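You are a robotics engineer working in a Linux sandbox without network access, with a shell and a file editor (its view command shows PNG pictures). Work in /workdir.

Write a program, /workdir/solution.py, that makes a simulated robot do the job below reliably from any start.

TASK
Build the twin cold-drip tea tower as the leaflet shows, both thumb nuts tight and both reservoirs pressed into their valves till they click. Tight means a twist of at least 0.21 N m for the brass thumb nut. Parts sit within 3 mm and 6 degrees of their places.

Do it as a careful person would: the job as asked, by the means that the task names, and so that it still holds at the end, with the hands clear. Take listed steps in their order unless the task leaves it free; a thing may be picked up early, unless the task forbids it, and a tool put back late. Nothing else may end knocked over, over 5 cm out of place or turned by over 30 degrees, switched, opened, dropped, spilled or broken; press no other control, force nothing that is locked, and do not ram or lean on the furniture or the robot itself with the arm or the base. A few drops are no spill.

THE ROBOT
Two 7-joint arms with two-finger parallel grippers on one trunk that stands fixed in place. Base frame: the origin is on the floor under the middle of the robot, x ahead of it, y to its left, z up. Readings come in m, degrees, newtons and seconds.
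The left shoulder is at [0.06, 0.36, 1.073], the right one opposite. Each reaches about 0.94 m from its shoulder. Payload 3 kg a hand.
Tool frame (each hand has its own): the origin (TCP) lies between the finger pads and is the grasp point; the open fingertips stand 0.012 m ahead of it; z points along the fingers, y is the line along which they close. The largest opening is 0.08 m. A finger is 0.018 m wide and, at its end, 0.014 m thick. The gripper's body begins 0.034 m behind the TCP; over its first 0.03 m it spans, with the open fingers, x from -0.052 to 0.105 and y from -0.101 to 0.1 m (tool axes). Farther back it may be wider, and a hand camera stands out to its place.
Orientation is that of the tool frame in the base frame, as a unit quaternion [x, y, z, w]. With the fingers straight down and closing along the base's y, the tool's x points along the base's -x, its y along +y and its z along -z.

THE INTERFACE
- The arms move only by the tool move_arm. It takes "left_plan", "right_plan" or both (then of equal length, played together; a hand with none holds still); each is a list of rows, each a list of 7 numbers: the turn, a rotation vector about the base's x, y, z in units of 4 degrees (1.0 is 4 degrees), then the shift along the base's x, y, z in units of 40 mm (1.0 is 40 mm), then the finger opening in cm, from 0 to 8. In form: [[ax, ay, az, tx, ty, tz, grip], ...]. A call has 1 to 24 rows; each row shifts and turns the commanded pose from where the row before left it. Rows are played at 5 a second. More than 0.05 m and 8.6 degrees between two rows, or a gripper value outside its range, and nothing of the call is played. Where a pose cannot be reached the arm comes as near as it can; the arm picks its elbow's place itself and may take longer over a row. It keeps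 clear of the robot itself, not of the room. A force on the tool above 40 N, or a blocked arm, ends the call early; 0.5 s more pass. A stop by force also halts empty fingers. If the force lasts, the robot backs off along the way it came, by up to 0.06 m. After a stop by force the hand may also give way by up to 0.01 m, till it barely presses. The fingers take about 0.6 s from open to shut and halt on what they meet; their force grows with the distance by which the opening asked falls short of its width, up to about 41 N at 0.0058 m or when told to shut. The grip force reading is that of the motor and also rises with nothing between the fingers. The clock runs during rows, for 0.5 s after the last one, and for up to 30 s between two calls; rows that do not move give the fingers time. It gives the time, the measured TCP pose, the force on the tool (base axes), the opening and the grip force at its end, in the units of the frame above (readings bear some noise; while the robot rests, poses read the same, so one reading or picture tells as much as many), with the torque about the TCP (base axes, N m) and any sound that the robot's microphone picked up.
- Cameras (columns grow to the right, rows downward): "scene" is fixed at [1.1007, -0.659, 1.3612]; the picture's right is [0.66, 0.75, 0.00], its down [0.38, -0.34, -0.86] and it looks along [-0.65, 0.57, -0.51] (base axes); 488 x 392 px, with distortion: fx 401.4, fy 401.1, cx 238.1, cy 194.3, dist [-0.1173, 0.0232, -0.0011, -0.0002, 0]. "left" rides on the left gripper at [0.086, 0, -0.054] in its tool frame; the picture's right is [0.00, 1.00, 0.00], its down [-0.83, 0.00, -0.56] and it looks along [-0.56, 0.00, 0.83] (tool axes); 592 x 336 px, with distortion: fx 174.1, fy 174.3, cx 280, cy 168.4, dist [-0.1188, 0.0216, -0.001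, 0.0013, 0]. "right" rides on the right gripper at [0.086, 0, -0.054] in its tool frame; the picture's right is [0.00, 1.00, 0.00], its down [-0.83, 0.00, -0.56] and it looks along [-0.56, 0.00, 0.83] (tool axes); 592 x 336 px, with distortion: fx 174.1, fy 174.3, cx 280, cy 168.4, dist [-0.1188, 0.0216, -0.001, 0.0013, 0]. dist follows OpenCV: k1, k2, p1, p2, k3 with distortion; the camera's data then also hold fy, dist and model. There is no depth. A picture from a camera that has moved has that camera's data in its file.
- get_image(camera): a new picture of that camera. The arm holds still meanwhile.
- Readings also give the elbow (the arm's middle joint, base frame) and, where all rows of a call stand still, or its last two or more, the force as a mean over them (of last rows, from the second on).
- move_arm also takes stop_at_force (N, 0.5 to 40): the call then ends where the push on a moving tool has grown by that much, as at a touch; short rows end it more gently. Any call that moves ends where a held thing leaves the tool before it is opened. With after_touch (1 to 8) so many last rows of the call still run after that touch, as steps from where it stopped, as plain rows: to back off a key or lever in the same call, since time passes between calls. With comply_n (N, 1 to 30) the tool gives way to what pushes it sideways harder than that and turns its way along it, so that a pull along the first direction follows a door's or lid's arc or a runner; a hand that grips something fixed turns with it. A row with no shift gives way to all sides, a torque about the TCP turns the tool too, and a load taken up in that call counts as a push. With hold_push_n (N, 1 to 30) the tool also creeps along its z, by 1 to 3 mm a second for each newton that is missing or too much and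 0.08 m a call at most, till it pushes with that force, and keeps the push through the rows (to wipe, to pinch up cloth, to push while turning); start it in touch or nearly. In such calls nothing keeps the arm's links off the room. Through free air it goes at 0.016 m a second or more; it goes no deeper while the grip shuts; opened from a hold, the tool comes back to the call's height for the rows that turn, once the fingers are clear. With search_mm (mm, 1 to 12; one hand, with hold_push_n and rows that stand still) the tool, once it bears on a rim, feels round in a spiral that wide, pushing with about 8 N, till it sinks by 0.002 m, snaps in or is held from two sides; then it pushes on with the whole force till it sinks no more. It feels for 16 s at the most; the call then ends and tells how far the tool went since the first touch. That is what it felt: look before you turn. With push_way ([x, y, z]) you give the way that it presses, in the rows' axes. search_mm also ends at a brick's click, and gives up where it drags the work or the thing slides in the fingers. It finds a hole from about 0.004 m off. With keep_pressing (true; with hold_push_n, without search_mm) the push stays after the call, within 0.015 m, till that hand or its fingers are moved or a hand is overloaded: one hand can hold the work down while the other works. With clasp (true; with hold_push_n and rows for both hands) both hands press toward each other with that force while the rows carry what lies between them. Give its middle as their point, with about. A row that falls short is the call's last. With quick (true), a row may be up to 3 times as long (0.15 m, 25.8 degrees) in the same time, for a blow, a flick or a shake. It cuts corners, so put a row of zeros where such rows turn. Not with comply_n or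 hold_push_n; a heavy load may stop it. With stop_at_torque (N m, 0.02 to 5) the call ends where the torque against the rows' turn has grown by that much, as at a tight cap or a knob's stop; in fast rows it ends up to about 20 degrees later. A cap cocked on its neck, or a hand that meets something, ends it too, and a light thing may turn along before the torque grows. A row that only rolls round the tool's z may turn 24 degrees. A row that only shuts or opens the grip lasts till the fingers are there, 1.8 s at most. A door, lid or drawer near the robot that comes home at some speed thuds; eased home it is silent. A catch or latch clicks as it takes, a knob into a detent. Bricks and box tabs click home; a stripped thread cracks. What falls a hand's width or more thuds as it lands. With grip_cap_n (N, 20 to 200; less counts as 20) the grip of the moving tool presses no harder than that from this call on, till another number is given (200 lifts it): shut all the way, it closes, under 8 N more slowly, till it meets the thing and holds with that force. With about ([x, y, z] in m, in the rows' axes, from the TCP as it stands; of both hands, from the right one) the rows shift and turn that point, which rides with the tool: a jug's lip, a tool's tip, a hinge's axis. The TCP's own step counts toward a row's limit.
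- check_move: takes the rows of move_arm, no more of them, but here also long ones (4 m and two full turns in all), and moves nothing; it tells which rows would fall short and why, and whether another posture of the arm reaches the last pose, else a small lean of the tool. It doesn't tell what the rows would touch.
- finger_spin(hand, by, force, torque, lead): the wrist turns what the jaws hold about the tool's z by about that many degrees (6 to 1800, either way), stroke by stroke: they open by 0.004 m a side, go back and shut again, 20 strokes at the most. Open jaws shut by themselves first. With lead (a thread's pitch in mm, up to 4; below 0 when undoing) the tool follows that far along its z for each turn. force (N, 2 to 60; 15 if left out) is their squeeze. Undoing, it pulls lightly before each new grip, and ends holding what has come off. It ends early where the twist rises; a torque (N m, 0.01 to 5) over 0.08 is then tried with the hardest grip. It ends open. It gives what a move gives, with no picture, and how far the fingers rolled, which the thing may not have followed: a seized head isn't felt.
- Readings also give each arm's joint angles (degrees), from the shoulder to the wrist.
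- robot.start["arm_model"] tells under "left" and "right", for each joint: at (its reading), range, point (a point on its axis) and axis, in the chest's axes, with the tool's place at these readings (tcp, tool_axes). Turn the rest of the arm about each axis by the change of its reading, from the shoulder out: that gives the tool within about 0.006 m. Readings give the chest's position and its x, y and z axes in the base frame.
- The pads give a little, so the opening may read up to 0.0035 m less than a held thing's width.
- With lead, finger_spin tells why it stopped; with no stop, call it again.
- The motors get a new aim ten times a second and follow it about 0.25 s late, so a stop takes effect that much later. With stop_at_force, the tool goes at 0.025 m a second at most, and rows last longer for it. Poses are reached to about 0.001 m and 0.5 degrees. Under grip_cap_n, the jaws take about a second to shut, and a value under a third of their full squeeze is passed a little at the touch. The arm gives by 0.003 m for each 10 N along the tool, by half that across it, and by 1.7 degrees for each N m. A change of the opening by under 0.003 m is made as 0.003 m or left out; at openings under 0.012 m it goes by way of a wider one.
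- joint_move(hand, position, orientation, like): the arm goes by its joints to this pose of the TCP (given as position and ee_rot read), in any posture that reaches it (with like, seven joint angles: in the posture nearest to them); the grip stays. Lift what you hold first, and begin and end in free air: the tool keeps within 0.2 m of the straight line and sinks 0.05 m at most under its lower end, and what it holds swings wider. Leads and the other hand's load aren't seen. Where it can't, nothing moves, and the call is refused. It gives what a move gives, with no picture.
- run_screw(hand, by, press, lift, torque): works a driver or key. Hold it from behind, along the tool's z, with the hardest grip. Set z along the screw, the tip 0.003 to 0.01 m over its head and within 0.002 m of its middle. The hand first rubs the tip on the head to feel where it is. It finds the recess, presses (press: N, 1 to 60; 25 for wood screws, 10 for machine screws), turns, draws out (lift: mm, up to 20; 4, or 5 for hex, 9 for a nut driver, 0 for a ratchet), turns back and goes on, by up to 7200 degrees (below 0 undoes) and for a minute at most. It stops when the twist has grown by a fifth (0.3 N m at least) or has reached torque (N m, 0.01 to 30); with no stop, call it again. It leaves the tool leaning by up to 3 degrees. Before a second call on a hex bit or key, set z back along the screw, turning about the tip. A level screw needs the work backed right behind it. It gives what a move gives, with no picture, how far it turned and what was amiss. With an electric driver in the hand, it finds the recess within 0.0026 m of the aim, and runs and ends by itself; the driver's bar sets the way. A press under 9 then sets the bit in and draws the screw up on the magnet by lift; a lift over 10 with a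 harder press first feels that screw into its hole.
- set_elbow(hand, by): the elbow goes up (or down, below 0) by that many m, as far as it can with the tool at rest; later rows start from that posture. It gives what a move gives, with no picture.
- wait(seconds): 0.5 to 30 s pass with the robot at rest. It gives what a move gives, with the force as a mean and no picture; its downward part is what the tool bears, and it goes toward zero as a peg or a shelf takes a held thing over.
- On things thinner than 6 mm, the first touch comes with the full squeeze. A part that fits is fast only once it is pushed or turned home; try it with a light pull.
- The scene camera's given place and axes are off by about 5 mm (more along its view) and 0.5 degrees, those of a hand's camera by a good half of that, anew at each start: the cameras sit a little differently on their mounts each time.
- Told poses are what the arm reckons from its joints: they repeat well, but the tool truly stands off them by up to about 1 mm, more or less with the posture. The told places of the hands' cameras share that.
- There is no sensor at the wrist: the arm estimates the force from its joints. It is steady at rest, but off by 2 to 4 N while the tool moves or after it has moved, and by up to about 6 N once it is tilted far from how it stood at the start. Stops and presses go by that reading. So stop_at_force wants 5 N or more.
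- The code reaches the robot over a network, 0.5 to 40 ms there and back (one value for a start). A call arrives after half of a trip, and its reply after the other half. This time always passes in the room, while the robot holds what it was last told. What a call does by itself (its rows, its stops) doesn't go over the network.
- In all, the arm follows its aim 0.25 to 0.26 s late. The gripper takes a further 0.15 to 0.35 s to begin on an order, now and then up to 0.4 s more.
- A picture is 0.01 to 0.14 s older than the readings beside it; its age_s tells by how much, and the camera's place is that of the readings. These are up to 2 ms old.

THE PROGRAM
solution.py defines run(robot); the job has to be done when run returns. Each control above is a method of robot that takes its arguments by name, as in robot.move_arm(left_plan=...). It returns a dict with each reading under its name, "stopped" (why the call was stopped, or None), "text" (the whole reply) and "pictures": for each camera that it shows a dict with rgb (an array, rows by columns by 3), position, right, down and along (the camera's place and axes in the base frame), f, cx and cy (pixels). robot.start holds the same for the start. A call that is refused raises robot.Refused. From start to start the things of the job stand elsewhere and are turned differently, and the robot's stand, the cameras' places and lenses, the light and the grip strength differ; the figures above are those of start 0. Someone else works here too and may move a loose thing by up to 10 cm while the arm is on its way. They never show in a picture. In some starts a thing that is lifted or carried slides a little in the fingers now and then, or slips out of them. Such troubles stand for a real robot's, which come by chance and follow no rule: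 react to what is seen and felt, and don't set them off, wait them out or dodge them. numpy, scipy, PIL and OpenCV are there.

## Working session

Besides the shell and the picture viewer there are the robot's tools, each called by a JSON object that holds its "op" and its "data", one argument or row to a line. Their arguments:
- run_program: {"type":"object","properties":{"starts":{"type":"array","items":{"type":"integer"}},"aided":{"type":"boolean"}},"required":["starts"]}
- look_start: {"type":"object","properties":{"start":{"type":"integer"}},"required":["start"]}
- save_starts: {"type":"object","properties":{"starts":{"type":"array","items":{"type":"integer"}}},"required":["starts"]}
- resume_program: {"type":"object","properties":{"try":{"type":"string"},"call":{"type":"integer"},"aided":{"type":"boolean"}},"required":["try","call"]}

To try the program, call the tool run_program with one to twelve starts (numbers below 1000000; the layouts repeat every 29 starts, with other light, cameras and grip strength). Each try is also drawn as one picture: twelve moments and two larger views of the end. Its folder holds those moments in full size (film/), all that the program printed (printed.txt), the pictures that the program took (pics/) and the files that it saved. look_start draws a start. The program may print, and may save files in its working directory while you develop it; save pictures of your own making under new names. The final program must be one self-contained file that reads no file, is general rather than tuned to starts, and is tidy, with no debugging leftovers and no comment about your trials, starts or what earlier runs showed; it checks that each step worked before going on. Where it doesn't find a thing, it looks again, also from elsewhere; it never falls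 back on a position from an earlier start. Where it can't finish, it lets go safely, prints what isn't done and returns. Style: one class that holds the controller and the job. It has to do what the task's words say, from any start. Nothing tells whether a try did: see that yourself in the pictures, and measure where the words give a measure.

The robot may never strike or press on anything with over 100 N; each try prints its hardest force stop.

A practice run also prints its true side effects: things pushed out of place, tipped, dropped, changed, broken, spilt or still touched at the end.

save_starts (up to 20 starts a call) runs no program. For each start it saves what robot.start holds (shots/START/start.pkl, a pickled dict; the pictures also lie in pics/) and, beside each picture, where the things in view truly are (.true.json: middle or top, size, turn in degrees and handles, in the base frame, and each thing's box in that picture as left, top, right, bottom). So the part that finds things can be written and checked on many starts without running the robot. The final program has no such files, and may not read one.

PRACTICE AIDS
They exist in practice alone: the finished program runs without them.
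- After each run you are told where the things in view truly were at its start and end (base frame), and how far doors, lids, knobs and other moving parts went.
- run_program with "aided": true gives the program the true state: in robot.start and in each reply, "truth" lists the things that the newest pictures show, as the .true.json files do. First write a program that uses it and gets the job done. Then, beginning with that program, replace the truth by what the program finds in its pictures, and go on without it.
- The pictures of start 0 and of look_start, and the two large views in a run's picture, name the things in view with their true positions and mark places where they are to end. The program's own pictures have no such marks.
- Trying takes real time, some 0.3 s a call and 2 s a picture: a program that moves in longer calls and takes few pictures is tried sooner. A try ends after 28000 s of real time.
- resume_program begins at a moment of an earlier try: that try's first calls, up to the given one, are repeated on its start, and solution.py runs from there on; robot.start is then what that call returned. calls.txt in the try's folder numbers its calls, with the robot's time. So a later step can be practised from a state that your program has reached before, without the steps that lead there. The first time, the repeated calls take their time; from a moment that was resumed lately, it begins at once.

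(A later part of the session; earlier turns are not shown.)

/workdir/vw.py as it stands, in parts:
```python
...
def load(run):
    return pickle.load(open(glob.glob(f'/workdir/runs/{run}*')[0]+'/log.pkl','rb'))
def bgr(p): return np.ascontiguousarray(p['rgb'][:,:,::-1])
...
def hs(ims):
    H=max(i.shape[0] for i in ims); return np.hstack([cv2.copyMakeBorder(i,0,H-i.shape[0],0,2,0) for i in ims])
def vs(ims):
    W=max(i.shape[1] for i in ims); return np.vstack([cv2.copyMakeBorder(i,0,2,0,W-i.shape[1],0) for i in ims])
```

{"op": "run_program", "data": {
  "starts": [12,13,14,15,16,17,18,19,20]
}}

```text
start 12: the program ran to its end; ended at 22 s after 25 calls; force stops 0; side effects: none; picture: runs/010_start12/film.png
truly, at the start (base frame, m): tower base middle [0.544, -0.073, 0.865], turned -1.0 degrees; tower shelf middle [0.693, 0.164, 0.759], turned 7.0 degrees; glass beaker middle [0.359, -0.03, 0.773], turned 174.0 degrees; amber brew glass middle [0.581, 0.034, 0.791], turned -8.0 degrees; white filter middle [0.374, 0.047, 0.772], turned 82.0 degrees; brass spacer middle [0.719, -0.024, 0.786], turned -22.0 degrees; black drip valve middle [0.492, 0.046, 0.77], turned -8.0 degrees; wooden lid middle [0.364, 0.158, 0.754], turned 70.0 degrees; tower shelf middle [0.682, 0.25, 0.759], turned 7.0 degrees; glass beaker middle [0.608, -0.191, 0.773], turned 135.0 degrees; amber brew glass middle [0.689, 0.042, 0.791], turned 10.0 degrees; white filter middle [0.849, -0.22, 0.772], turned -167.0 degrees; brass spacer middle [0.815, -0.158, 0.786], turned -25.0 degrees; black drip valve middle [0.778, 0.057, 0.77], turned 10.0 degrees; wooden lid middle [0.445, 0.248, 0.754], turned -12.0 degrees; brass thumb nut middle [0.489, 0.14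, 0.748], turned 93.0 degrees
truly, at the end (base frame, m): tower base middle [0.544, -0.073, 0.865], turned -1.0 degrees; tower shelf middle [0.693, 0.164, 0.759], turned 7.0 degrees; glass beaker middle [0.359, -0.03, 0.773], turned 174.0 degrees; amber brew glass middle [0.581, 0.034, 0.791], turned -8.0 degrees; white filter middle [0.374, 0.047, 0.772], turned 82.0 degrees; brass spacer middle [0.719, -0.024, 0.786], turned -22.0 degrees; black drip valve middle [0.492, 0.046, 0.77], turned -8.0 degrees; wooden lid middle [0.364, 0.158, 0.754], turned 70.0 degrees; tower shelf middle [0.682, 0.25, 0.759], turned 7.0 degrees; glass beaker middle [0.608, -0.191, 0.773], turned 135.0 degrees; amber brew glass middle [0.689, 0.042, 0.791], turned 10.0 degrees; white filter middle [0.849, -0.22, 0.772], turned -167.0 degrees; brass spacer middle [0.815, -0.158, 0.786], turned -25.0 degrees; black drip valve middle [0.778, 0.057, 0.77], turned 10.0 degrees; wooden lid middle [0.445, 0.248, 0.754], turned -12.0 degrees; brass thumb nut middle [0.489, 0.14, 0.748], turned 93.0 degrees
 t 21.8 p [0.64, -0.0508, 1.0696] rv [   0.2    0.4 -179.9] F [2.1, 2.8, 2.0] M [-0.18, 0.23, 0.11] w 0.08 gf 0.0 stop None 
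[10.8, 20.3, 20.2, 92.8, -7.3, 68.1, -147.6]

start 13: the program ran to its end; ended at 22 s after 25 calls; force stops 0; side effects: none; picture: runs/010_start13/film.png
truly, at the start (base frame, m): tower base middle [0.503, -0.077, 0.865], turned 2.0 degrees; tower shelf middle [0.592, 0.161, 0.759], turned 6.0 degrees; glass beaker middle [0.283, -0.175, 0.773], turned 164.0 degrees; amber brew glass middle [0.497, 0.035, 0.791], turned 2.0 degrees; white filter middle [0.391, -0.193, 0.772], turned 61.0 degrees; brass spacer middle [0.685, -0.037, 0.786], turned -12.0 degrees; black drip valve middle [0.407, 0.031, 0.77], turned 2.0 degrees; wooden lid middle [0.325, 0.135, 0.754], turned 151.0 degrees; tower shelf middle [0.583, 0.247, 0.759], turned 6.0 degrees; glass beaker middle [0.863, -0.174, 0.773], turned 104.0 degrees; amber brew glass middle [0.65, 0.065, 0.791], turned -4.0 degrees; white filter middle [0.84, 0.051, 0.772], turned -18.0 degrees; brass spacer middle [0.772, -0.063, 0.786], turned 2.0 degrees; black drip valve middle [0.74, 0.06, 0.77], turned -4.0 degrees; wooden lid middle [0.305, 0.021, 0.754], turned -76.0 degrees; brass thumb nut middle [0.637, -0.19, 0.748], turned 68.0 degrees
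truly, at the end (base frame, m): tower base middle [0.503, -0.077, 0.865], turned 2.0 degrees; tower shelf middle [0.592, 0.161, 0.759], turned 6.0 degrees; glass beaker middle [0.283, -0.175, 0.773], turned 164.0 degrees; amber brew glass middle [0.497, 0.035, 0.791], turned 2.0 degrees; white filter middle [0.391, -0.193, 0.772], turned 61.0 degrees; brass spacer middle [0.685, -0.037, 0.786], turned -12.0 degrees; black drip valve middle [0.407, 0.031, 0.77], turned 2.0 degrees; wooden lid middle [0.325, 0.135, 0.754], turned 151.0 degrees; tower shelf middle [0.583, 0.247, 0.759], turned 6.0 degrees; glass beaker middle [0.863, -0.174, 0.773], turned 104.0 degrees; amber brew glass middle [0.65, 0.065, 0.791], turned -4.0 degrees; white filter middle [0.84, 0.051, 0.772], turned -18.0 degrees; brass spacer middle [0.772, -0.063, 0.786], turned 2.0 degrees; black drip valve middle [0.74, 0.06, 0.77], turned -4.0 degrees; wooden lid middle [0.305, 0.021, 0.754], turned -76.0 degrees; brass thumb nut middle [0.637, -0.19, 0.748], turned 68.0 degrees
 t 22.0 p [0.6394, -0.0504, 1.0701] rv [   0.5    0.4 -179.9] F [0.7, 2.0, 0.8] M [-0.28, 0.21, -0.04] w 0.0802 gf 0.1 stop None 
[6.0, 20.8, 25.9, 93.0, -9.6, 68.1, -146.1]

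start 14: the program ran to its end; ended at 22 s after 25 calls; force stops 0; side effects: none; picture: runs/010_start14/film.png
truly, at the start (base frame, m): tower base middle [0.51, -0.066, 0.865], turned 0.0 degrees; tower shelf middle [0.627, 0.157, 0.759], turned 7.0 degrees; glass beaker middle [0.283, 0.071, 0.773], turned -121.0 degrees; amber brew glass middle [0.502, 0.061, 0.791], turned -2.0 degrees; white filter middle [0.394, -0.172, 0.772], turned -27.0 degrees; brass spacer middle [0.695, -0.047, 0.786], turned 5.0 degrees; black drip valve middle [0.412, 0.065, 0.77], turned -2.0 degrees; wooden lid middle [0.315, -0.024, 0.754], turned -93.0 degrees; tower shelf middle [0.617, 0.243, 0.759], turned 7.0 degrees; glass beaker middle [0.786, -0.206, 0.773], turned -43.0 degrees; amber brew glass middle [0.62, 0.06, 0.791], turned 4.0 degrees; white filter middle [0.701, -0.114, 0.772], turned 19.0 degrees; brass spacer middle [0.766, -0.021, 0.786], turned 10.0 degrees; black drip valve middle [0.71, 0.067, 0.77], turned 4.0 degrees; wooden lid middle [0.327, 0.182, 0.754], turned 174.0 degrees; brass thumb nut middle [0.595, -0.17, 0.748], turned 62.0 degrees
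truly, at the end (base frame, m): tower base middle [0.51, -0.066, 0.865], turned 0.0 degrees; tower shelf middle [0.627, 0.157, 0.759], turned 7.0 degrees; glass beaker middle [0.283, 0.071, 0.773], turned -121.0 degrees; amber brew glass middle [0.502, 0.061, 0.791], turned -2.0 degrees; white filter middle [0.394, -0.172, 0.772], turned -27.0 degrees; brass spacer middle [0.695, -0.047, 0.786], turned 5.0 degrees; black drip valve middle [0.412, 0.065, 0.77], turned -2.0 degrees; wooden lid middle [0.315, -0.024, 0.754], turned -93.0 degrees; tower shelf middle [0.617, 0.243, 0.759], turned 7.0 degrees; glass beaker middle [0.786, -0.206, 0.773], turned -43.0 degrees; amber brew glass middle [0.62, 0.06, 0.791], turned 4.0 degrees; white filter middle [0.701, -0.114, 0.772], turned 19.0 degrees; brass spacer middle [0.766, -0.021, 0.786], turned 10.0 degrees; black drip valve middle [0.71, 0.067, 0.77], turned 4.0 degrees; wooden lid middle [0.327, 0.182, 0.754], turned 174.0 degrees; brass thumb nut middle [0.595, -0.17, 0.748], turned 62.0 degrees
 t 22.1 p [0.6394, -0.0511, 1.0696] rv [   0.2   -0.4 -179.9] F [-0.5, 0.5, -1.0] M [0.14, 0.0, 0.08] w 0.0799 gf 0.0 stop None 
[7.4, 20.7, 24.3, 92.7, -9.2, 68.5, -146.4]

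start 15: the program ran to its end; ended at 22 s after 25 calls; force stops 0; side effects: none; picture: runs/010_start15/film.png
truly, at the start (base frame, m): tower base middle [0.521, -0.07, 0.865], turned -5.0 degrees; tower shelf middle [0.853, 0.098, 0.747], turned 100.0 degrees; glass beaker middle [0.268, -0.197, 0.773], turned -116.0 degrees; amber brew glass middle [0.532, 0.048, 0.791], turned -10.0 degrees; white filter middle [0.359, -0.212, 0.772], turned -18.0 degrees; brass spacer middle [0.693, -0.006, 0.786], turned -10.0 degrees; black drip valve middle [0.443, 0.063, 0.77], turned -10.0 degrees; wooden lid middle [0.404, 0.181, 0.754], turned 3.0 degrees; tower shelf middle [0.59, 0.238, 0.759], turned -2.0 degrees; glass beaker middle [0.712, -0.215, 0.773], turned -134.0 degrees; amber brew glass middle [0.617, 0.054, 0.791], turned 0.0 degrees; white filter middle [0.629, -0.226, 0.772], turned 107.0 degrees; brass spacer middle [0.76, -0.011, 0.786], turned -10.0 degrees; black drip valve middle [0.707, 0.054, 0.77], turned 0.0 degrees; wooden lid middle [0.287, 0.061, 0.754], turned -110.0 degrees; brass thumb nut middle [0.422, -0.217, 0.748], turned -107.0 degrees
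truly, at the end (base frame, m): tower base middle [0.521, -0.07, 0.865], turned -5.0 degrees; tower shelf middle [0.853, 0.098, 0.747], turned 100.0 degrees; glass beaker middle [0.268, -0.197, 0.773], turned -116.0 degrees; amber brew glass middle [0.532, 0.048, 0.791], turned -10.0 degrees; white filter middle [0.359, -0.212, 0.772], turned -18.0 degrees; brass spacer middle [0.693, -0.006, 0.786], turned -10.0 degrees; black drip valve middle [0.443, 0.063, 0.77], turned -10.0 degrees; wooden lid middle [0.404, 0.181, 0.754], turned 3.0 degrees; tower shelf middle [0.59, 0.238, 0.759], turned -2.0 degrees; glass beaker middle [0.712, -0.215, 0.773], turned -134.0 degrees; amber brew glass middle [0.617, 0.054, 0.791], turned 0.0 degrees; white filter middle [0.629, -0.226, 0.772], turned 107.0 degrees; brass spacer middle [0.76, -0.011, 0.786], turned -10.0 degrees; black drip valve middle [0.707, 0.054, 0.77], turned 0.0 degrees; wooden lid middle [0.287, 0.061, 0.754], turned -110.0 degrees; brass thumb nut middle [0.422, -0.217, 0.748], turned -107.0 degrees
 t 22.5 p [0.6391, -0.0497, 1.0698] rv [   0.4    0.2 -180. ] F [0.4, 1.4, -0.1] M [-0.02, -0.12, -0.15] w 0.0801 gf 0.0 stop None 
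[7.5, 20.7, 24.2, 92.8, -9.0, 68.2, -146.3]

start 16: the program ran to its end; ended at 21 s after 25 calls; force stops 0; side effects: none; picture: runs/010_start16/film.png
truly, at the start (base frame, m): tower base middle [0.61, -0.066, 0.865], turned 0.0 degrees; tower shelf middle [0.723, 0.165, 0.759], turned 6.0 degrees; glass beaker middle [0.494, -0.183, 0.773], turned 15.0 degrees; amber brew glass middle [0.636, 0.066, 0.791], turned 2.0 degrees; white filter middle [0.573, -0.176, 0.772], turned -112.0 degrees; brass spacer middle [0.803, -0.037, 0.786], turned -8.0 degrees; black drip valve middle [0.546, 0.063, 0.77], turned 2.0 degrees; wooden lid middle [0.404, 0.062, 0.754], turned -21.0 degrees; tower shelf middle [0.714, 0.25, 0.759], turned 6.0 degrees; glass beaker middle [0.903, -0.091, 0.773], turned 155.0 degrees; amber brew glass middle [0.722, 0.056, 0.791], turned -6.0 degrees; white filter middle [0.716, -0.167, 0.772], turned 0.0 degrees; brass spacer middle [0.877, -0.006, 0.786], turned 4.0 degrees; black drip valve middle [0.812, 0.046, 0.77], turned -6.0 degrees; wooden lid middle [0.417, 0.172, 0.754], turned -112.0 degrees; brass thumb nut middle [0.625, -0.244, 0.748], turned -156.0 degrees
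truly, at the end (base frame, m): tower base middle [0.61, -0.066, 0.865], turned 0.0 degrees; tower shelf middle [0.723, 0.165, 0.759], turned 6.0 degrees; glass beaker middle [0.494, -0.183, 0.773], turned 15.0 degrees; amber brew glass middle [0.636, 0.066, 0.791], turned 2.0 degrees; white filter middle [0.573, -0.176, 0.772], turned -112.0 degrees; brass spacer middle [0.803, -0.037, 0.786], turned -8.0 degrees; black drip valve middle [0.546, 0.063, 0.77], turned 2.0 degrees; wooden lid middle [0.404, 0.062, 0.754], turned -21.0 degrees; tower shelf middle [0.714, 0.25, 0.759], turned 6.0 degrees; glass beaker middle [0.903, -0.091, 0.773], turned 155.0 degrees; amber brew glass middle [0.722, 0.056, 0.791], turned -6.0 degrees; white filter middle [0.716, -0.167, 0.772], turned 0.0 degrees; brass spacer middle [0.877, -0.006, 0.786], turned 4.0 degrees; black drip valve middle [0.812, 0.046, 0.77], turned -6.0 degrees; wooden lid middle [0.417, 0.172, 0.754], turned -112.0 degrees; brass thumb nut middle [0.625, -0.244, 0.748], turned -156.0 degrees
 t 21.0 p [0.6392, -0.051, 1.0701] rv [  -0.2    0.4 -179.9] F [-1.1, 0.0, -0.2] M [-0.03, -0.01, -0.02] w 0.0801 gf 0.0 stop None 
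[6.4, 20.8, 25.3, 92.8, -9.0, 68.4, -146.5]

start 17: the program ran to its end; ended at 23 s after 25 calls; force stops 0; side effects: none; picture: runs/010_start17/film.png
truly, at the start (base frame, m): tower base middle [0.515, -0.07, 0.865], turned 1.0 degrees; tower shelf middle [0.644, 0.146, 0.759], turned -11.0 degrees; glass beaker middle [0.32, 0.154, 0.773], turned 9.0 degrees; amber brew glass middle [0.481, 0.047, 0.791], turned 4.0 degrees; white filter middle [0.523, -0.219, 0.772], turned 11.0 degrees; brass spacer middle [0.697, -0.038, 0.786], turned -8.0 degrees; black drip valve middle [0.392, 0.041, 0.77], turned 4.0 degrees; wooden lid middle [0.296, 0.049, 0.754], turned -3.0 degrees; tower shelf middle [0.66, 0.23, 0.759], turned -11.0 degrees; glass beaker middle [0.805, -0.064, 0.773], turned -51.0 degrees; amber brew glass middle [0.616, 0.039, 0.791], turned 0.0 degrees; white filter middle [0.629, -0.206, 0.772], turned 153.0 degrees; brass spacer middle [0.763, 0.044, 0.786], turned 13.0 degrees; black drip valve middle [0.706, 0.039, 0.77], turned 0.0 degrees; wooden lid middle [0.434, 0.218, 0.754], turned -165.0 degrees; brass thumb nut middle [0.392, -0.182, 0.748], turned 13.0 degrees
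truly, at the end (base frame, m): tower base middle [0.515, -0.07, 0.865], turned 1.0 degrees; tower shelf middle [0.644, 0.146, 0.759], turned -11.0 degrees; glass beaker middle [0.32, 0.154, 0.773], turned 9.0 degrees; amber brew glass middle [0.481, 0.047, 0.791], turned 4.0 degrees; white filter middle [0.523, -0.219, 0.772], turned 11.0 degrees; brass spacer middle [0.697, -0.038, 0.786], turned -8.0 degrees; black drip valve middle [0.392, 0.041, 0.77], turned 4.0 degrees; wooden lid middle [0.296, 0.049, 0.754], turned -3.0 degrees; tower shelf middle [0.66, 0.23, 0.759], turned -11.0 degrees; glass beaker middle [0.805, -0.064, 0.773], turned -51.0 degrees; amber brew glass middle [0.616, 0.039, 0.791], turned 0.0 degrees; white filter middle [0.629, -0.206, 0.772], turned 153.0 degrees; brass spacer middle [0.763, 0.044, 0.786], turned 13.0 degrees; black drip valve middle [0.706, 0.039, 0.77], turned 0.0 degrees; wooden lid middle [0.434, 0.218, 0.754], turned -165.0 degrees; brass thumb nut middle [0.392, -0.182, 0.748], turned 13.0 degrees
 t 22.5 p [0.6392, -0.0506, 1.0699] rv [  0.2  -0.2 180. ] F [-0.7, 0.2, 0.6] M [-0.01, 0.07, 0.07] w 0.08 gf 0.1 stop None 
[7.7, 20.7, 23.9, 92.7, -8.7, 68.5, -146.6]

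start 18: the program ran to its end; ended at 21 s after 25 calls; force stops 0; side effects: none; picture: runs/010_start18/film.png
truly, at the start (base frame, m): tower base middle [0.575, -0.011, 0.865], turned 6.0 degrees; tower shelf middle [0.655, 0.218, 0.759], turned -1.0 degrees; glass beaker middle [0.341, -0.117, 0.773], turned 81.0 degrees; amber brew glass middle [0.574, 0.105, 0.791], turned 1.0 degrees; white filter middle [0.433, -0.167, 0.772], turned 21.0 degrees; brass spacer middle [0.741, 0.034, 0.786], turned -2.0 degrees; black drip valve middle [0.484, 0.105, 0.77], turned 1.0 degrees; wooden lid middle [0.343, 0.144, 0.754], turned 23.0 degrees; tower shelf middle [0.656, 0.304, 0.759], turned -1.0 degrees; glass beaker middle [0.888, 0.08, 0.773], turned -100.0 degrees; amber brew glass middle [0.674, 0.117, 0.791], turned -1.0 degrees; white filter middle [0.637, -0.128, 0.772], turned -107.0 degrees; brass spacer middle [0.841, -0.01, 0.786], turned -8.0 degrees; black drip valve middle [0.764, 0.115, 0.77], turned -1.0 degrees; wooden lid middle [0.419, 0.285, 0.754], turned -142.0 degrees; brass thumb nut middle [0.541, -0.137, 0.748], turned 155.0 degrees
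truly, at the end (base frame, m): tower base middle [0.575, -0.011, 0.865], turned 6.0 degrees; tower shelf middle [0.655, 0.218, 0.759], turned -1.0 degrees; glass beaker middle [0.341, -0.117, 0.773], turned 81.0 degrees; amber brew glass middle [0.574, 0.105, 0.791], turned 1.0 degrees; white filter middle [0.433, -0.167, 0.772], turned 21.0 degrees; brass spacer middle [0.741, 0.034, 0.786], turned -2.0 degrees; black drip valve middle [0.484, 0.105, 0.77], turned 1.0 degrees; wooden lid middle [0.343, 0.144, 0.754], turned 23.0 degrees; tower shelf middle [0.656, 0.304, 0.759], turned -1.0 degrees; glass beaker middle [0.888, 0.08, 0.773], turned -100.0 degrees; amber brew glass middle [0.674, 0.117, 0.791], turned -1.0 degrees; white filter middle [0.637, -0.128, 0.772], turned -107.0 degrees; brass spacer middle [0.841, -0.01, 0.786], turned -8.0 degrees; black drip valve middle [0.764, 0.115, 0.77], turned -1.0 degrees; wooden lid middle [0.419, 0.285, 0.754], turned -142.0 degrees; brass thumb nut middle [0.541, -0.137, 0.748], turned 155.0 degrees
 t 21.2 p [0.6396, -0.0506, 1.0699] rv [ -0.4  -0.4 179.9] F [0.5, -0.7, -0.1] M [0.04, 0.24, -0.07] w 0.0799 gf 0.1 stop None 
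[10.6, 20.1, 20.4, 93.0, -7.4, 68.0, -147.3]

start 19: the program ran to its end; ended at 21 s after 25 calls; force stops 0; side effects: none; picture: runs/010_start19/film.png
truly, at the start (base frame, m): tower base middle [0.498, -0.063, 0.865], turned -1.0 degrees; tower shelf middle [0.67, 0.156, 0.759], turned -6.0 degrees; glass beaker middle [0.298, -0.193, 0.773], turned 35.0 degrees; amber brew glass middle [0.517, 0.045, 0.791], turned -4.0 degrees; white filter middle [0.409, -0.218, 0.772], turned 85.0 degrees; brass spacer middle [0.576, 0.022, 0.786], turned -25.0 degrees; black drip valve middle [0.427, 0.051, 0.77], turned -4.0 degrees; wooden lid middle [0.448, 0.187, 0.754], turned -126.0 degrees; tower shelf middle [0.678, 0.242, 0.759], turned -6.0 degrees; glass beaker middle [0.822, -0.195, 0.773], turned 164.0 degrees; amber brew glass middle [0.637, 0.055, 0.791], turned -1.0 degrees; white filter middle [0.72, -0.127, 0.772], turned -88.0 degrees; brass spacer middle [0.789, -0.046, 0.786], turned -10.0 degrees; black drip valve middle [0.727, 0.054, 0.77], turned -1.0 degrees; wooden lid middle [0.345, 0.208, 0.754], turned -139.0 degrees; brass thumb nut middle [0.524, -0.174, 0.748], turned -64.0 degrees
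truly, at the end (base frame, m): tower base middle [0.498, -0.063, 0.865], turned -1.0 degrees; tower shelf middle [0.67, 0.156, 0.759], turned -6.0 degrees; glass beaker middle [0.298, -0.193, 0.773], turned 35.0 degrees; amber brew glass middle [0.517, 0.045, 0.791], turned -4.0 degrees; white filter middle [0.409, -0.218, 0.772], turned 85.0 degrees; brass spacer middle [0.576, 0.022, 0.786], turned -25.0 degrees; black drip valve middle [0.427, 0.051, 0.77], turned -4.0 degrees; wooden lid middle [0.448, 0.187, 0.754], turned -126.0 degrees; tower shelf middle [0.678, 0.242, 0.759], turned -6.0 degrees; glass beaker middle [0.822, -0.195, 0.773], turned 164.0 degrees; amber brew glass middle [0.637, 0.055, 0.791], turned -1.0 degrees; white filter middle [0.72, -0.127, 0.772], turned -88.0 degrees; brass spacer middle [0.789, -0.046, 0.786], turned -10.0 degrees; black drip valve middle [0.727, 0.054, 0.77], turned -1.0 degrees; wooden lid middle [0.345, 0.208, 0.754], turned -139.0 degrees; brass thumb nut middle [0.524, -0.174, 0.748], turned -64.0 degrees
 t 21.2 p [0.6398, -0.0502, 1.0698] rv [ -0.   -0.4 179.9] F [0.0, 0.5, 0.7] M [-0.17, -0.14, 0.17] w 0.08 gf 0.1 stop None 
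[9.0, 20.5, 22.3, 92.7, -8.0, 68.2, -146.9]

start 20: the program ran to its end; ended at 22 s after 25 calls; force stops 0; side effects: none; picture: runs/010_start20/film.png
truly, at the start (base frame, m): tower base middle [0.527, -0.071, 0.865], turned -3.0 degrees; tower shelf middle [0.623, 0.173, 0.759], turned 0.0 degrees; glass beaker middle [0.321, -0.192, 0.773], turned -145.0 degrees; amber brew glass middle [0.516, 0.061, 0.791], turned -1.0 degrees; white filter middle [0.436, -0.188, 0.772], turned 1.0 degrees; brass spacer middle [0.695, -0.036, 0.786], turned 8.0 degrees; black drip valve middle [0.426, 0.063, 0.77], turned -1.0 degrees; wooden lid middle [0.411, 0.187, 0.754], turned 68.0 degrees; tower shelf middle [0.624, 0.259, 0.759], turned 0.0 degrees; glass beaker middle [0.843, 0.039, 0.773], turned -9.0 degrees; amber brew glass middle [0.606, 0.046, 0.791], turned 6.0 degrees; white filter middle [0.852, -0.149, 0.772], turned -139.0 degrees; brass spacer middle [0.775, -0.075, 0.786], turned -14.0 degrees; black drip valve middle [0.695, 0.056, 0.77], turned 6.0 degrees; wooden lid middle [0.316, 0.211, 0.754], turned -13.0 degrees; brass thumb nut middle [0.496, -0.19, 0.748], turned 114.0 degrees
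truly, at the end (base frame, m): tower base middle [0.527, -0.071, 0.865], turned -3.0 degrees; tower shelf middle [0.623, 0.173, 0.759], turned 0.0 degrees; glass beaker middle [0.321, -0.192, 0.773], turned -145.0 degrees; amber brew glass middle [0.516, 0.061, 0.791], turned -1.0 degrees; white filter middle [0.436, -0.188, 0.772], turned 1.0 degrees; brass spacer middle [0.695, -0.036, 0.786], turned 8.0 degrees; black drip valve middle [0.426, 0.063, 0.77], turned -1.0 degrees; wooden lid middle [0.411, 0.187, 0.754], turned 68.0 degrees; tower shelf middle [0.624, 0.259, 0.759], turned 0.0 degrees; glass beaker middle [0.843, 0.039, 0.773], turned -9.0 degrees; amber brew glass middle [0.606, 0.046, 0.791], turned 6.0 degrees; white filter middle [0.852, -0.149, 0.772], turned -139.0 degrees; brass spacer middle [0.775, -0.075, 0.786], turned -14.0 degrees; black drip valve middle [0.695, 0.056, 0.77], turned 6.0 degrees; wooden lid middle [0.316, 0.211, 0.754], turned -13.0 degrees; brass thumb nut middle [0.496, -0.19, 0.748], turned 114.0 degrees
 t 22.4 p [0.6399, -0.0503, 1.0701] rv [ -0.  -0. 180.] F [0.5, -0.3, 0.4] M [-0.01, 0.03, -0.07] w 0.0801 gf 0.1 stop None 
[7.5, 20.8, 24.2, 92.6, -9.0, 68.5, -146.4]
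```

{"op": "run_program", "data": {
  "starts": [21,22,23,24,25,26,27,28]
}}

```text
start 21: the program ran to its end; ended at 22 s after 25 calls; force stops 0; side effects: none; picture: runs/011_start21/film.png
truly, at the start (base frame, m): tower base middle [0.495, -0.055, 0.865], turned -1.0 degrees; tower shelf middle [0.596, 0.17, 0.759], turned -3.0 degrees; glass beaker middle [0.32, -0.175, 0.773], turned -113.0 degrees; amber brew glass middle [0.538, 0.052, 0.791], turned -4.0 degrees; white filter middle [0.425, -0.225, 0.772], turned 2.0 degrees; brass spacer middle [0.704, -0.013, 0.786], turned -22.0 degrees; black drip valve middle [0.449, 0.058, 0.77], turned -4.0 degrees; wooden lid middle [0.309, 0.093, 0.754], turned 34.0 degrees; tower shelf middle [0.6, 0.256, 0.759], turned -3.0 degrees; glass beaker middle [0.804, -0.124, 0.773], turned -34.0 degrees; amber brew glass middle [0.627, 0.052, 0.791], turned 1.0 degrees; white filter middle [0.674, -0.219, 0.772], turned 166.0 degrees; brass spacer middle [0.743, -0.037, 0.786], turned -3.0 degrees; black drip valve middle [0.717, 0.053, 0.77], turned 1.0 degrees; wooden lid middle [0.302, 0.245, 0.754], turned 65.0 degrees; brass thumb nut middle [0.398, 0.209, 0.748], turned -33.0 degrees
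truly, at the end (base frame, m): tower base middle [0.495, -0.055, 0.865], turned -1.0 degrees; tower shelf middle [0.596, 0.17, 0.759], turned -3.0 degrees; glass beaker middle [0.32, -0.175, 0.773], turned -113.0 degrees; amber brew glass middle [0.538, 0.052, 0.791], turned -4.0 degrees; white filter middle [0.425, -0.225, 0.772], turned 2.0 degrees; brass spacer middle [0.704, -0.013, 0.786], turned -22.0 degrees; black drip valve middle [0.449, 0.058, 0.77], turned -4.0 degrees; wooden lid middle [0.309, 0.093, 0.754], turned 34.0 degrees; tower shelf middle [0.6, 0.256, 0.759], turned -3.0 degrees; glass beaker middle [0.804, -0.124, 0.773], turned -34.0 degrees; amber brew glass middle [0.627, 0.052, 0.791], turned 1.0 degrees; white filter middle [0.674, -0.219, 0.772], turned 166.0 degrees; brass spacer middle [0.743, -0.037, 0.786], turned -3.0 degrees; black drip valve middle [0.717, 0.053, 0.77], turned 1.0 degrees; wooden lid middle [0.302, 0.245, 0.754], turned 65.0 degrees; brass thumb nut middle [0.398, 0.209, 0.748], turned -33.0 degrees
 t 22.0 p [0.6395, -0.0501, 1.07] rv [   0.4    0.4 -180. ] F [-0.9, 0.3, 1.5] M [-0.09, -0.19, -0.02] w 0.0799 gf 0.0 stop None 
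[9.0, 20.4, 22.4, 92.9, -8.2, 68.1, -146.9]

start 22: the program ran to its end; ended at 21 s after 25 calls; force stops 0; side effects: none; picture: runs/011_start22/film.png
truly, at the start (base frame, m): tower base middle [0.492, -0.074, 0.865], turned -1.0 degrees; tower shelf middle [0.563, 0.149, 0.759], turned -3.0 degrees; glass beaker middle [0.277, -0.235, 0.773], turned 178.0 degrees; amber brew glass middle [0.54, 0.048, 0.791], turned -5.0 degrees; white filter middle [0.355, -0.191, 0.772], turned -18.0 degrees; brass spacer middle [0.698, -0.026, 0.786], turned -8.0 degrees; black drip valve middle [0.45, 0.056, 0.77], turned -5.0 degrees; wooden lid middle [0.358, 0.066, 0.754], turned 98.0 degrees; tower shelf middle [0.568, 0.235, 0.759], turned -3.0 degrees; glass beaker middle [0.62, -0.22, 0.773], turned -119.0 degrees; amber brew glass middle [0.637, 0.036, 0.791], turned 0.0 degrees; white filter middle [0.846, -0.023, 0.772], turned -153.0 degrees; brass spacer middle [0.772, -0.081, 0.786], turned 25.0 degrees; black drip valve middle [0.727, 0.037, 0.77], turned 0.0 degrees; wooden lid middle [0.31, 0.228, 0.754], turned -35.0 degrees; brass thumb nut middle [0.526, -0.211, 0.748], turned -106.0 degrees
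truly, at the end (base frame, m): tower base middle [0.492, -0.074, 0.865], turned -1.0 degrees; tower shelf middle [0.563, 0.149, 0.759], turned -3.0 degrees; glass beaker middle [0.277, -0.235, 0.773], turned 178.0 degrees; amber brew glass middle [0.54, 0.048, 0.791], turned -5.0 degrees; white filter middle [0.355, -0.191, 0.772], turned -18.0 degrees; brass spacer middle [0.698, -0.026, 0.786], turned -8.0 degrees; black drip valve middle [0.45, 0.056, 0.77], turned -5.0 degrees; wooden lid middle [0.358, 0.066, 0.754], turned 98.0 degrees; tower shelf middle [0.568, 0.235, 0.759], turned -3.0 degrees; glass beaker middle [0.62, -0.22, 0.773], turned -119.0 degrees; amber brew glass middle [0.637, 0.036, 0.791], turned 0.0 degrees; white filter middle [0.846, -0.023, 0.772], turned -153.0 degrees; brass spacer middle [0.772, -0.081, 0.786], turned 25.0 degrees; black drip valve middle [0.727, 0.037, 0.77], turned 0.0 degrees; wooden lid middle [0.31, 0.228, 0.754], turned -35.0 degrees; brass thumb nut middle [0.526, -0.211, 0.748], turned -106.0 degrees
 t 20.8 p [0.6396, -0.0507, 1.0704] rv [  0.2  -0.4 180. ] F [-0.9, 1.2, 1.0] M [-0.22, -0.11, 0.17] w 0.08 gf 0.0 stop None 
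[5.6, 21.1, 26.4, 92.6, -9.6, 68.6, -146.0]

start 23: the program ran to its end; ended at 21 s after 25 calls; force stops 0; side effects: none; picture: runs/011_start23/film.png
truly, at the start (base frame, m): tower base middle [0.507, -0.056, 0.865], turned 3.0 degrees; tower shelf middle [0.569, 0.151, 0.759], turned -2.0 degrees; glass beaker middle [0.35, 0.085, 0.773], turned -128.0 degrees; amber brew glass middle [0.537, 0.058, 0.791], turned 3.0 degrees; white filter middle [0.585, -0.233, 0.772], turned -17.0 degrees; brass spacer middle [0.682, -0.021, 0.786], turned -23.0 degrees; black drip valve middle [0.447, 0.053, 0.77], turned 3.0 degrees; wooden lid middle [0.303, -0.073, 0.754], turned 64.0 degrees; tower shelf middle [0.572, 0.237, 0.759], turned -2.0 degrees; glass beaker middle [0.676, -0.2, 0.773], turned 123.0 degrees; amber brew glass middle [0.617, 0.054, 0.791], turned 0.0 degrees; white filter middle [0.788, -0.13, 0.772], turned -167.0 degrees; brass spacer middle [0.724, -0.017, 0.786], turned -17.0 degrees; black drip valve middle [0.707, 0.054, 0.77], turned 0.0 degrees; wooden lid middle [0.341, 0.178, 0.754], turned 72.0 degrees; brass thumb nut middle [0.479, -0.203, 0.748], turned 151.0 degrees
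truly, at the end (base frame, m): tower base middle [0.507, -0.056, 0.865], turned 3.0 degrees; tower shelf middle [0.569, 0.151, 0.759], turned -2.0 degrees; glass beaker middle [0.35, 0.085, 0.773], turned -128.0 degrees; amber brew glass middle [0.537, 0.058, 0.791], turned 3.0 degrees; white filter middle [0.585, -0.233, 0.772], turned -17.0 degrees; brass spacer middle [0.682, -0.021, 0.786], turned -23.0 degrees; black drip valve middle [0.447, 0.053, 0.77], turned 3.0 degrees; wooden lid middle [0.303, -0.073, 0.754], turned 64.0 degrees; tower shelf middle [0.572, 0.237, 0.759], turned -2.0 degrees; glass beaker middle [0.676, -0.2, 0.773], turned 123.0 degrees; amber brew glass middle [0.617, 0.054, 0.791], turned 0.0 degrees; white filter middle [0.788, -0.13, 0.772], turned -167.0 degrees; brass spacer middle [0.724, -0.017, 0.786], turned -17.0 degrees; black drip valve middle [0.707, 0.054, 0.77], turned 0.0 degrees; wooden lid middle [0.341, 0.178, 0.754], turned 72.0 degrees; brass thumb nut middle [0.479, -0.203, 0.748], turned 151.0 degrees
 t 20.9 p [0.6394, -0.0506, 1.0703] rv [ -0.   -0.  179.9] F [0.9, 0.2, -0.4] M [0.1, 0.14, -0.09] w 0.0799 gf 0.1 stop None 
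[7.1, 20.8, 24.7, 92.7, -9.2, 68.5, -146.1]

start 24: the program ran to its end; ended at 22 s after 25 calls; force stops 0; side effects: none; picture: runs/011_start24/film.png
truly, at the start (base frame, m): tower base middle [0.501, -0.063, 0.865], turned -1.0 degrees; tower shelf middle [0.654, 0.166, 0.759], turned 8.0 degrees; glass beaker middle [0.298, -0.202, 0.773], turned 8.0 degrees; amber brew glass middle [0.497, 0.059, 0.791], turned -1.0 degrees; white filter middle [0.386, -0.163, 0.772], turned -15.0 degrees; brass spacer middle [0.677, -0.012, 0.786], turned -19.0 degrees; black drip valve middle [0.407, 0.06, 0.77], turned -1.0 degrees; wooden lid middle [0.307, 0.031, 0.754], turned 18.0 degrees; tower shelf middle [0.641, 0.251, 0.759], turned 8.0 degrees; glass beaker middle [0.644, -0.204, 0.773], turned 129.0 degrees; amber brew glass middle [0.602, 0.052, 0.791], turned 4.0 degrees; white filter middle [0.815, -0.013, 0.772], turned 89.0 degrees; brass spacer middle [0.731, -0.029, 0.786], turned 12.0 degrees; black drip valve middle [0.692, 0.059, 0.77], turned 4.0 degrees; wooden lid middle [0.313, 0.142, 0.754], turned -167.0 degrees; brass thumb nut middle [0.466, -0.202, 0.748], turned 17.0 degrees
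truly, at the end (base frame, m): tower base middle [0.501, -0.063, 0.865], turned -1.0 degrees; tower shelf middle [0.654, 0.166, 0.759], turned 8.0 degrees; glass beaker middle [0.298, -0.202, 0.773], turned 8.0 degrees; amber brew glass middle [0.497, 0.059, 0.791], turned -1.0 degrees; white filter middle [0.386, -0.163, 0.772], turned -15.0 degrees; brass spacer middle [0.677, -0.012, 0.786], turned -19.0 degrees; black drip valve middle [0.407, 0.06, 0.77], turned -1.0 degrees; wooden lid middle [0.307, 0.031, 0.754], turned 18.0 degrees; tower shelf middle [0.641, 0.251, 0.759], turned 8.0 degrees; glass beaker middle [0.644, -0.204, 0.773], turned 129.0 degrees; amber brew glass middle [0.602, 0.052, 0.791], turned 4.0 degrees; white filter middle [0.815, -0.013, 0.772], turned 89.0 degrees; brass spacer middle [0.731, -0.029, 0.786], turned 12.0 degrees; black drip valve middle [0.692, 0.059, 0.77], turned 4.0 degrees; wooden lid middle [0.313, 0.142, 0.754], turned -167.0 degrees; brass thumb nut middle [0.466, -0.202, 0.748], turned 17.0 degrees
 t 22.5 p [0.64, -0.0511, 1.0694] rv [   0.2   -0.4 -179.8] F [-0.5, 0.0, 0.1] M [-0.08, -0.02, 0.06] w 0.0799 gf 0.1 stop None 
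[8.0, 20.7, 23.5, 92.7, -8.9, 68.4, -146.7]

start 25: the program ran to its end; ended at 21 s after 25 calls; force stops 0; side effects: none; picture: runs/011_start25/film.png
truly, at the start (base frame, m): tower base middle [0.495, -0.035, 0.865], turned -1.0 degrees; tower shelf middle [0.557, 0.22, 0.759], turned -7.0 degrees; glass beaker middle [0.312, -0.149, 0.773], turned 115.0 degrees; amber brew glass middle [0.535, 0.095, 0.791], turned 1.0 degrees; white filter middle [0.405, -0.168, 0.772], turned 0.0 degrees; brass spacer middle [0.663, 0.013, 0.786], turned -9.0 degrees; black drip valve middle [0.445, 0.093, 0.77], turned 1.0 degrees; wooden lid middle [0.292, 0.058, 0.754], turned 77.0 degrees; tower shelf middle [0.568, 0.305, 0.759], turned -7.0 degrees; glass beaker middle [0.829, 0.074, 0.773], turned -9.0 degrees; amber brew glass middle [0.643, 0.113, 0.791], turned -12.0 degrees; white filter middle [0.786, -0.137, 0.772], turned 91.0 degrees; brass spacer middle [0.777, -0.033, 0.786], turned 9.0 degrees; black drip valve middle [0.731, 0.094, 0.77], turned -12.0 degrees; wooden lid middle [0.345, 0.28, 0.754], turned 54.0 degrees; brass thumb nut middle [0.525, -0.16, 0.748], turned -2.0 degrees
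truly, at the end (base frame, m): tower base middle [0.495, -0.035, 0.865], turned -1.0 degrees; tower shelf middle [0.557, 0.22, 0.759], turned -7.0 degrees; glass beaker middle [0.312, -0.149, 0.773], turned 115.0 degrees; amber brew glass middle [0.535, 0.095, 0.791], turned 1.0 degrees; white filter middle [0.405, -0.168, 0.772], turned 0.0 degrees; brass spacer middle [0.663, 0.013, 0.786], turned -9.0 degrees; black drip valve middle [0.445, 0.093, 0.77], turned 1.0 degrees; wooden lid middle [0.292, 0.058, 0.754], turned 77.0 degrees; tower shelf middle [0.568, 0.305, 0.759], turned -7.0 degrees; glass beaker middle [0.829, 0.074, 0.773], turned -9.0 degrees; amber brew glass middle [0.643, 0.113, 0.791], turned -12.0 degrees; white filter middle [0.786, -0.137, 0.772], turned 91.0 degrees; brass spacer middle [0.777, -0.033, 0.786], turned 9.0 degrees; black drip valve middle [0.731, 0.094, 0.77], turned -12.0 degrees; wooden lid middle [0.345, 0.28, 0.754], turned 54.0 degrees; brass thumb nut middle [0.525, -0.16, 0.748], turned -2.0 degrees
 t 20.9 p [0.6393, -0.0511, 1.0703] rv [   0.2    0.4 -179.9] F [-0.3, 1.5, 0.7] M [-0.2, -0.02, -0.1] w 0.08 gf 0.1 stop None 
[7.7, 20.5, 23.8, 92.9, -8.6, 68.2, -146.7]

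start 26: the program ran to its end; ended at 21 s after 25 calls; force stops 0; side effects: none; picture: runs/011_start26/film.png
truly, at the start (base frame, m): tower base middle [0.559, -0.006, 0.865], turned -3.0 degrees; tower shelf middle [0.669, 0.208, 0.759], turned -3.0 degrees; glass beaker middle [0.517, -0.12, 0.773], turned -168.0 degrees; amber brew glass middle [0.569, 0.107, 0.791], turned 1.0 degrees; white filter middle [0.349, 0.022, 0.772], turned -155.0 degrees; brass spacer middle [0.737, 0.033, 0.786], turned -16.0 degrees; black drip valve middle [0.479, 0.106, 0.77], turned 1.0 degrees; wooden lid middle [0.466, 0.212, 0.754], turned 116.0 degrees; tower shelf middle [0.673, 0.294, 0.759], turned -3.0 degrees; glass beaker middle [0.755, -0.15, 0.773], turned -93.0 degrees; amber brew glass middle [0.674, 0.112, 0.791], turned 3.0 degrees; white filter middle [0.683, -0.154, 0.772], turned 98.0 degrees; brass spacer middle [0.817, -0.08, 0.786], turned -22.0 degrees; black drip valve middle [0.764, 0.117, 0.77], turned 3.0 degrees; wooden lid middle [0.366, 0.152, 0.754], turned -51.0 degrees; brass thumb nut middle [0.596, -0.108, 0.748], turned -156.0 degrees
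truly, at the end (base frame, m): tower base middle [0.559, -0.006, 0.865], turned -3.0 degrees; tower shelf middle [0.669, 0.208, 0.759], turned -3.0 degrees; glass beaker middle [0.517, -0.12, 0.773], turned -168.0 degrees; amber brew glass middle [0.569, 0.107, 0.791], turned 1.0 degrees; white filter middle [0.349, 0.022, 0.772], turned -155.0 degrees; brass spacer middle [0.737, 0.033, 0.786], turned -16.0 degrees; black drip valve middle [0.479, 0.106, 0.77], turned 1.0 degrees; wooden lid middle [0.466, 0.212, 0.754], turned 116.0 degrees; tower shelf middle [0.673, 0.294, 0.759], turned -3.0 degrees; glass beaker middle [0.755, -0.15, 0.773], turned -93.0 degrees; amber brew glass middle [0.674, 0.112, 0.791], turned 3.0 degrees; white filter middle [0.683, -0.154, 0.772], turned 98.0 degrees; brass spacer middle [0.817, -0.08, 0.786], turned -22.0 degrees; black drip valve middle [0.764, 0.117, 0.77], turned 3.0 degrees; wooden lid middle [0.366, 0.152, 0.754], turned -51.0 degrees; brass thumb nut middle [0.596, -0.108, 0.748], turned -156.0 degrees
 t 21.2 p [0.64, -0.0508, 1.07] rv [   0.     0.5 -180. ] F [0.0, 1.1, -0.4] M [-0.09, -0.09, -0.11] w 0.0799 gf 0.0 stop None 
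[9.1, 20.5, 22.1, 92.7, -7.9, 68.3, -147.1]

start 27: the program ran to its end; ended at 21 s after 25 calls; force stops 0; side effects: none; picture: runs/011_start27/film.png
truly, at the start (base frame, m): tower base middle [0.5, -0.069, 0.865], turned 2.0 degrees; tower shelf middle [0.642, 0.165, 0.759], turned 4.0 degrees; glass beaker middle [0.314, -0.198, 0.773], turned -51.0 degrees; amber brew glass middle [0.535, 0.053, 0.791], turned 0.0 degrees; white filter middle [0.408, -0.195, 0.772], turned 51.0 degrees; brass spacer middle [0.673, -0.035, 0.786], turned -21.0 degrees; black drip valve middle [0.445, 0.053, 0.77], turned 0.0 degrees; wooden lid middle [0.292, 0.021, 0.754], turned -32.0 degrees; tower shelf middle [0.636, 0.25, 0.759], turned 4.0 degrees; glass beaker middle [0.837, -0.057, 0.773], turned 1.0 degrees; amber brew glass middle [0.659, 0.057, 0.791], turned -4.0 degrees; white filter middle [0.856, -0.148, 0.772], turned -25.0 degrees; brass spacer middle [0.778, -0.031, 0.786], turned 4.0 degrees; black drip valve middle [0.749, 0.05, 0.77], turned -4.0 degrees; wooden lid middle [0.321, 0.147, 0.754], turned -69.0 degrees; brass thumb nut middle [0.588, -0.243, 0.748], turned 92.0 degrees
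truly, at the end (base frame, m): tower base middle [0.5, -0.069, 0.865], turned 2.0 degrees; tower shelf middle [0.642, 0.165, 0.759], turned 4.0 degrees; glass beaker middle [0.314, -0.198, 0.773], turned -51.0 degrees; amber brew glass middle [0.535, 0.053, 0.791], turned 0.0 degrees; white filter middle [0.408, -0.195, 0.772], turned 51.0 degrees; brass spacer middle [0.673, -0.035, 0.786], turned -21.0 degrees; black drip valve middle [0.445, 0.053, 0.77], turned 0.0 degrees; wooden lid middle [0.292, 0.021, 0.754], turned -32.0 degrees; tower shelf middle [0.636, 0.25, 0.759], turned 4.0 degrees; glass beaker middle [0.837, -0.057, 0.773], turned 1.0 degrees; amber brew glass middle [0.659, 0.057, 0.791], turned -4.0 degrees; white filter middle [0.856, -0.148, 0.772], turned -25.0 degrees; brass spacer middle [0.778, -0.031, 0.786], turned 4.0 degrees; black drip valve middle [0.749, 0.05, 0.77], turned -4.0 degrees; wooden lid middle [0.321, 0.147, 0.754], turned -69.0 degrees; brass thumb nut middle [0.588, -0.243, 0.748], turned 92.0 degrees
 t 21.1 p [0.639, -0.0507, 1.0697] rv [  0.2   0.2 179.9] F [1.6, 0.7, -0.8] M [-0.06, 0.06, -0.13] w 0.08 gf 0.1 stop None 
[9.0, 20.5, 22.4, 92.7, -8.3, 68.5, -146.7]

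start 28: the program ran to its end; ended at 21 s after 25 calls; force stops 0; side effects: none; picture: runs/011_start28/film.png
truly, at the start (base frame, m): tower base middle [0.526, -0.051, 0.865], turned -1.0 degrees; tower shelf middle [0.714, 0.136, 0.759], turned 3.0 degrees; glass beaker middle [0.31, -0.191, 0.773], turned -119.0 degrees; amber brew glass middle [0.526, 0.058, 0.791], turned -2.0 degrees; white filter middle [0.424, -0.204, 0.772], turned 1.0 degrees; brass spacer middle [0.689, -0.01, 0.786], turned -7.0 degrees; black drip valve middle [0.436, 0.062, 0.77], turned -2.0 degrees; wooden lid middle [0.334, 0.01, 0.754], turned -176.0 degrees; tower shelf middle [0.71, 0.222, 0.759], turned 3.0 degrees; glass beaker middle [0.828, 0.037, 0.773], turned -96.0 degrees; amber brew glass middle [0.617, 0.054, 0.791], turned 0.0 degrees; white filter middle [0.862, -0.061, 0.772], turned -98.0 degrees; brass spacer middle [0.761, -0.044, 0.786], turned 23.0 degrees; black drip valve middle [0.707, 0.054, 0.77], turned 0.0 degrees; wooden lid middle [0.402, 0.192, 0.754], turned 84.0 degrees; brass thumb nut middle [0.626, -0.203, 0.748], turned -33.0 degrees
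truly, at the end (base frame, m): tower base middle [0.526, -0.051, 0.865], turned -1.0 degrees; tower shelf middle [0.714, 0.136, 0.759], turned 3.0 degrees; glass beaker middle [0.31, -0.191, 0.773], turned -119.0 degrees; amber brew glass middle [0.526, 0.058, 0.791], turned -2.0 degrees; white filter middle [0.424, -0.204, 0.772], turned 1.0 degrees; brass spacer middle [0.689, -0.01, 0.786], turned -7.0 degrees; black drip valve middle [0.436, 0.062, 0.77], turned -2.0 degrees; wooden lid middle [0.334, 0.01, 0.754], turned -176.0 degrees; tower shelf middle [0.71, 0.222, 0.759], turned 3.0 degrees; glass beaker middle [0.828, 0.037, 0.773], turned -96.0 degrees; amber brew glass middle [0.617, 0.054, 0.791], turned 0.0 degrees; white filter middle [0.862, -0.061, 0.772], turned -98.0 degrees; brass spacer middle [0.761, -0.044, 0.786], turned 23.0 degrees; black drip valve middle [0.707, 0.054, 0.77], turned 0.0 degrees; wooden lid middle [0.402, 0.192, 0.754], turned 84.0 degrees; brass thumb nut middle [0.626, -0.203, 0.748], turned -33.0 degrees
 t 20.8 p [0.6398, -0.0504, 1.0694] rv [   0.2    0.4 -179.9] F [-1.1, 1.1, -0.4] M [0.06, 0.14, 0.08] w 0.08 gf 0.1 stop None 
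[7.9, 20.7, 23.6, 92.8, -8.7, 68.2, -146.7]
```

View /workdir/v/a.png

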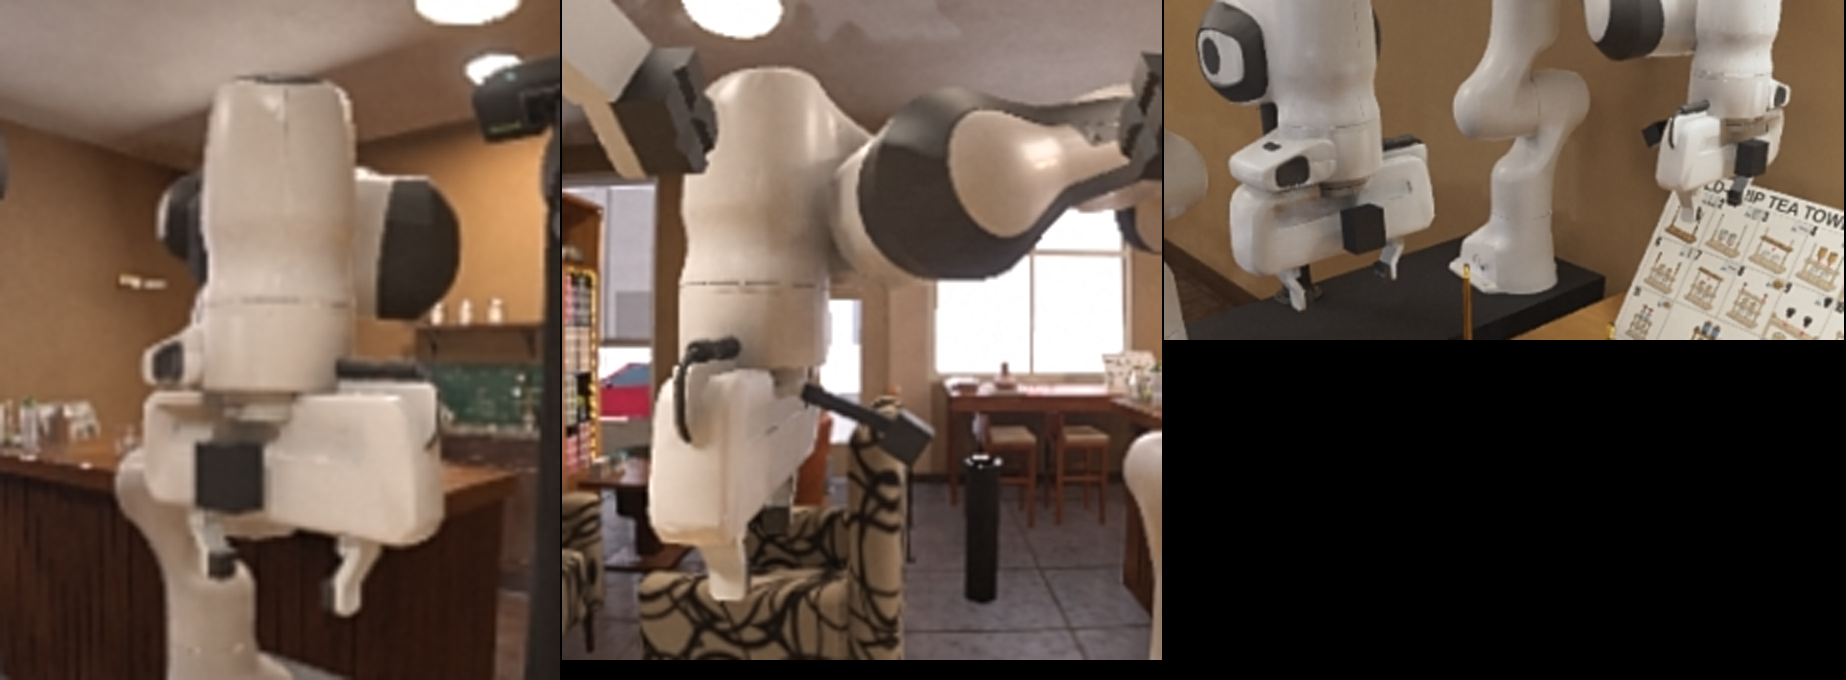

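```bash
cd /workdir; cat > data.py <<'E'
import pickle,glob
def survey(s):
    run='009' if s<12 else '010' if s<21 else '011'
    return pickle.load(open(f'/workdir/runs/{run}_start{s}/log.pkl','rb'))
E
python -c "
from vw import *
from data import *
ims=[]
for s in (12,15,16,18,21,24,26,28):
    L=[l for l in survey(s) if l['tag']=='sur']
    ims+=[bgr(L[2]['pic'])[:290,60:560],bgr(L[5]['pic'])[:290,120:520]]
cv2.imwrite('v/a.png',vs([hs(ims[i:i+4]) for i in range(0,16,4)]))
"
```

```text
(no output)
```

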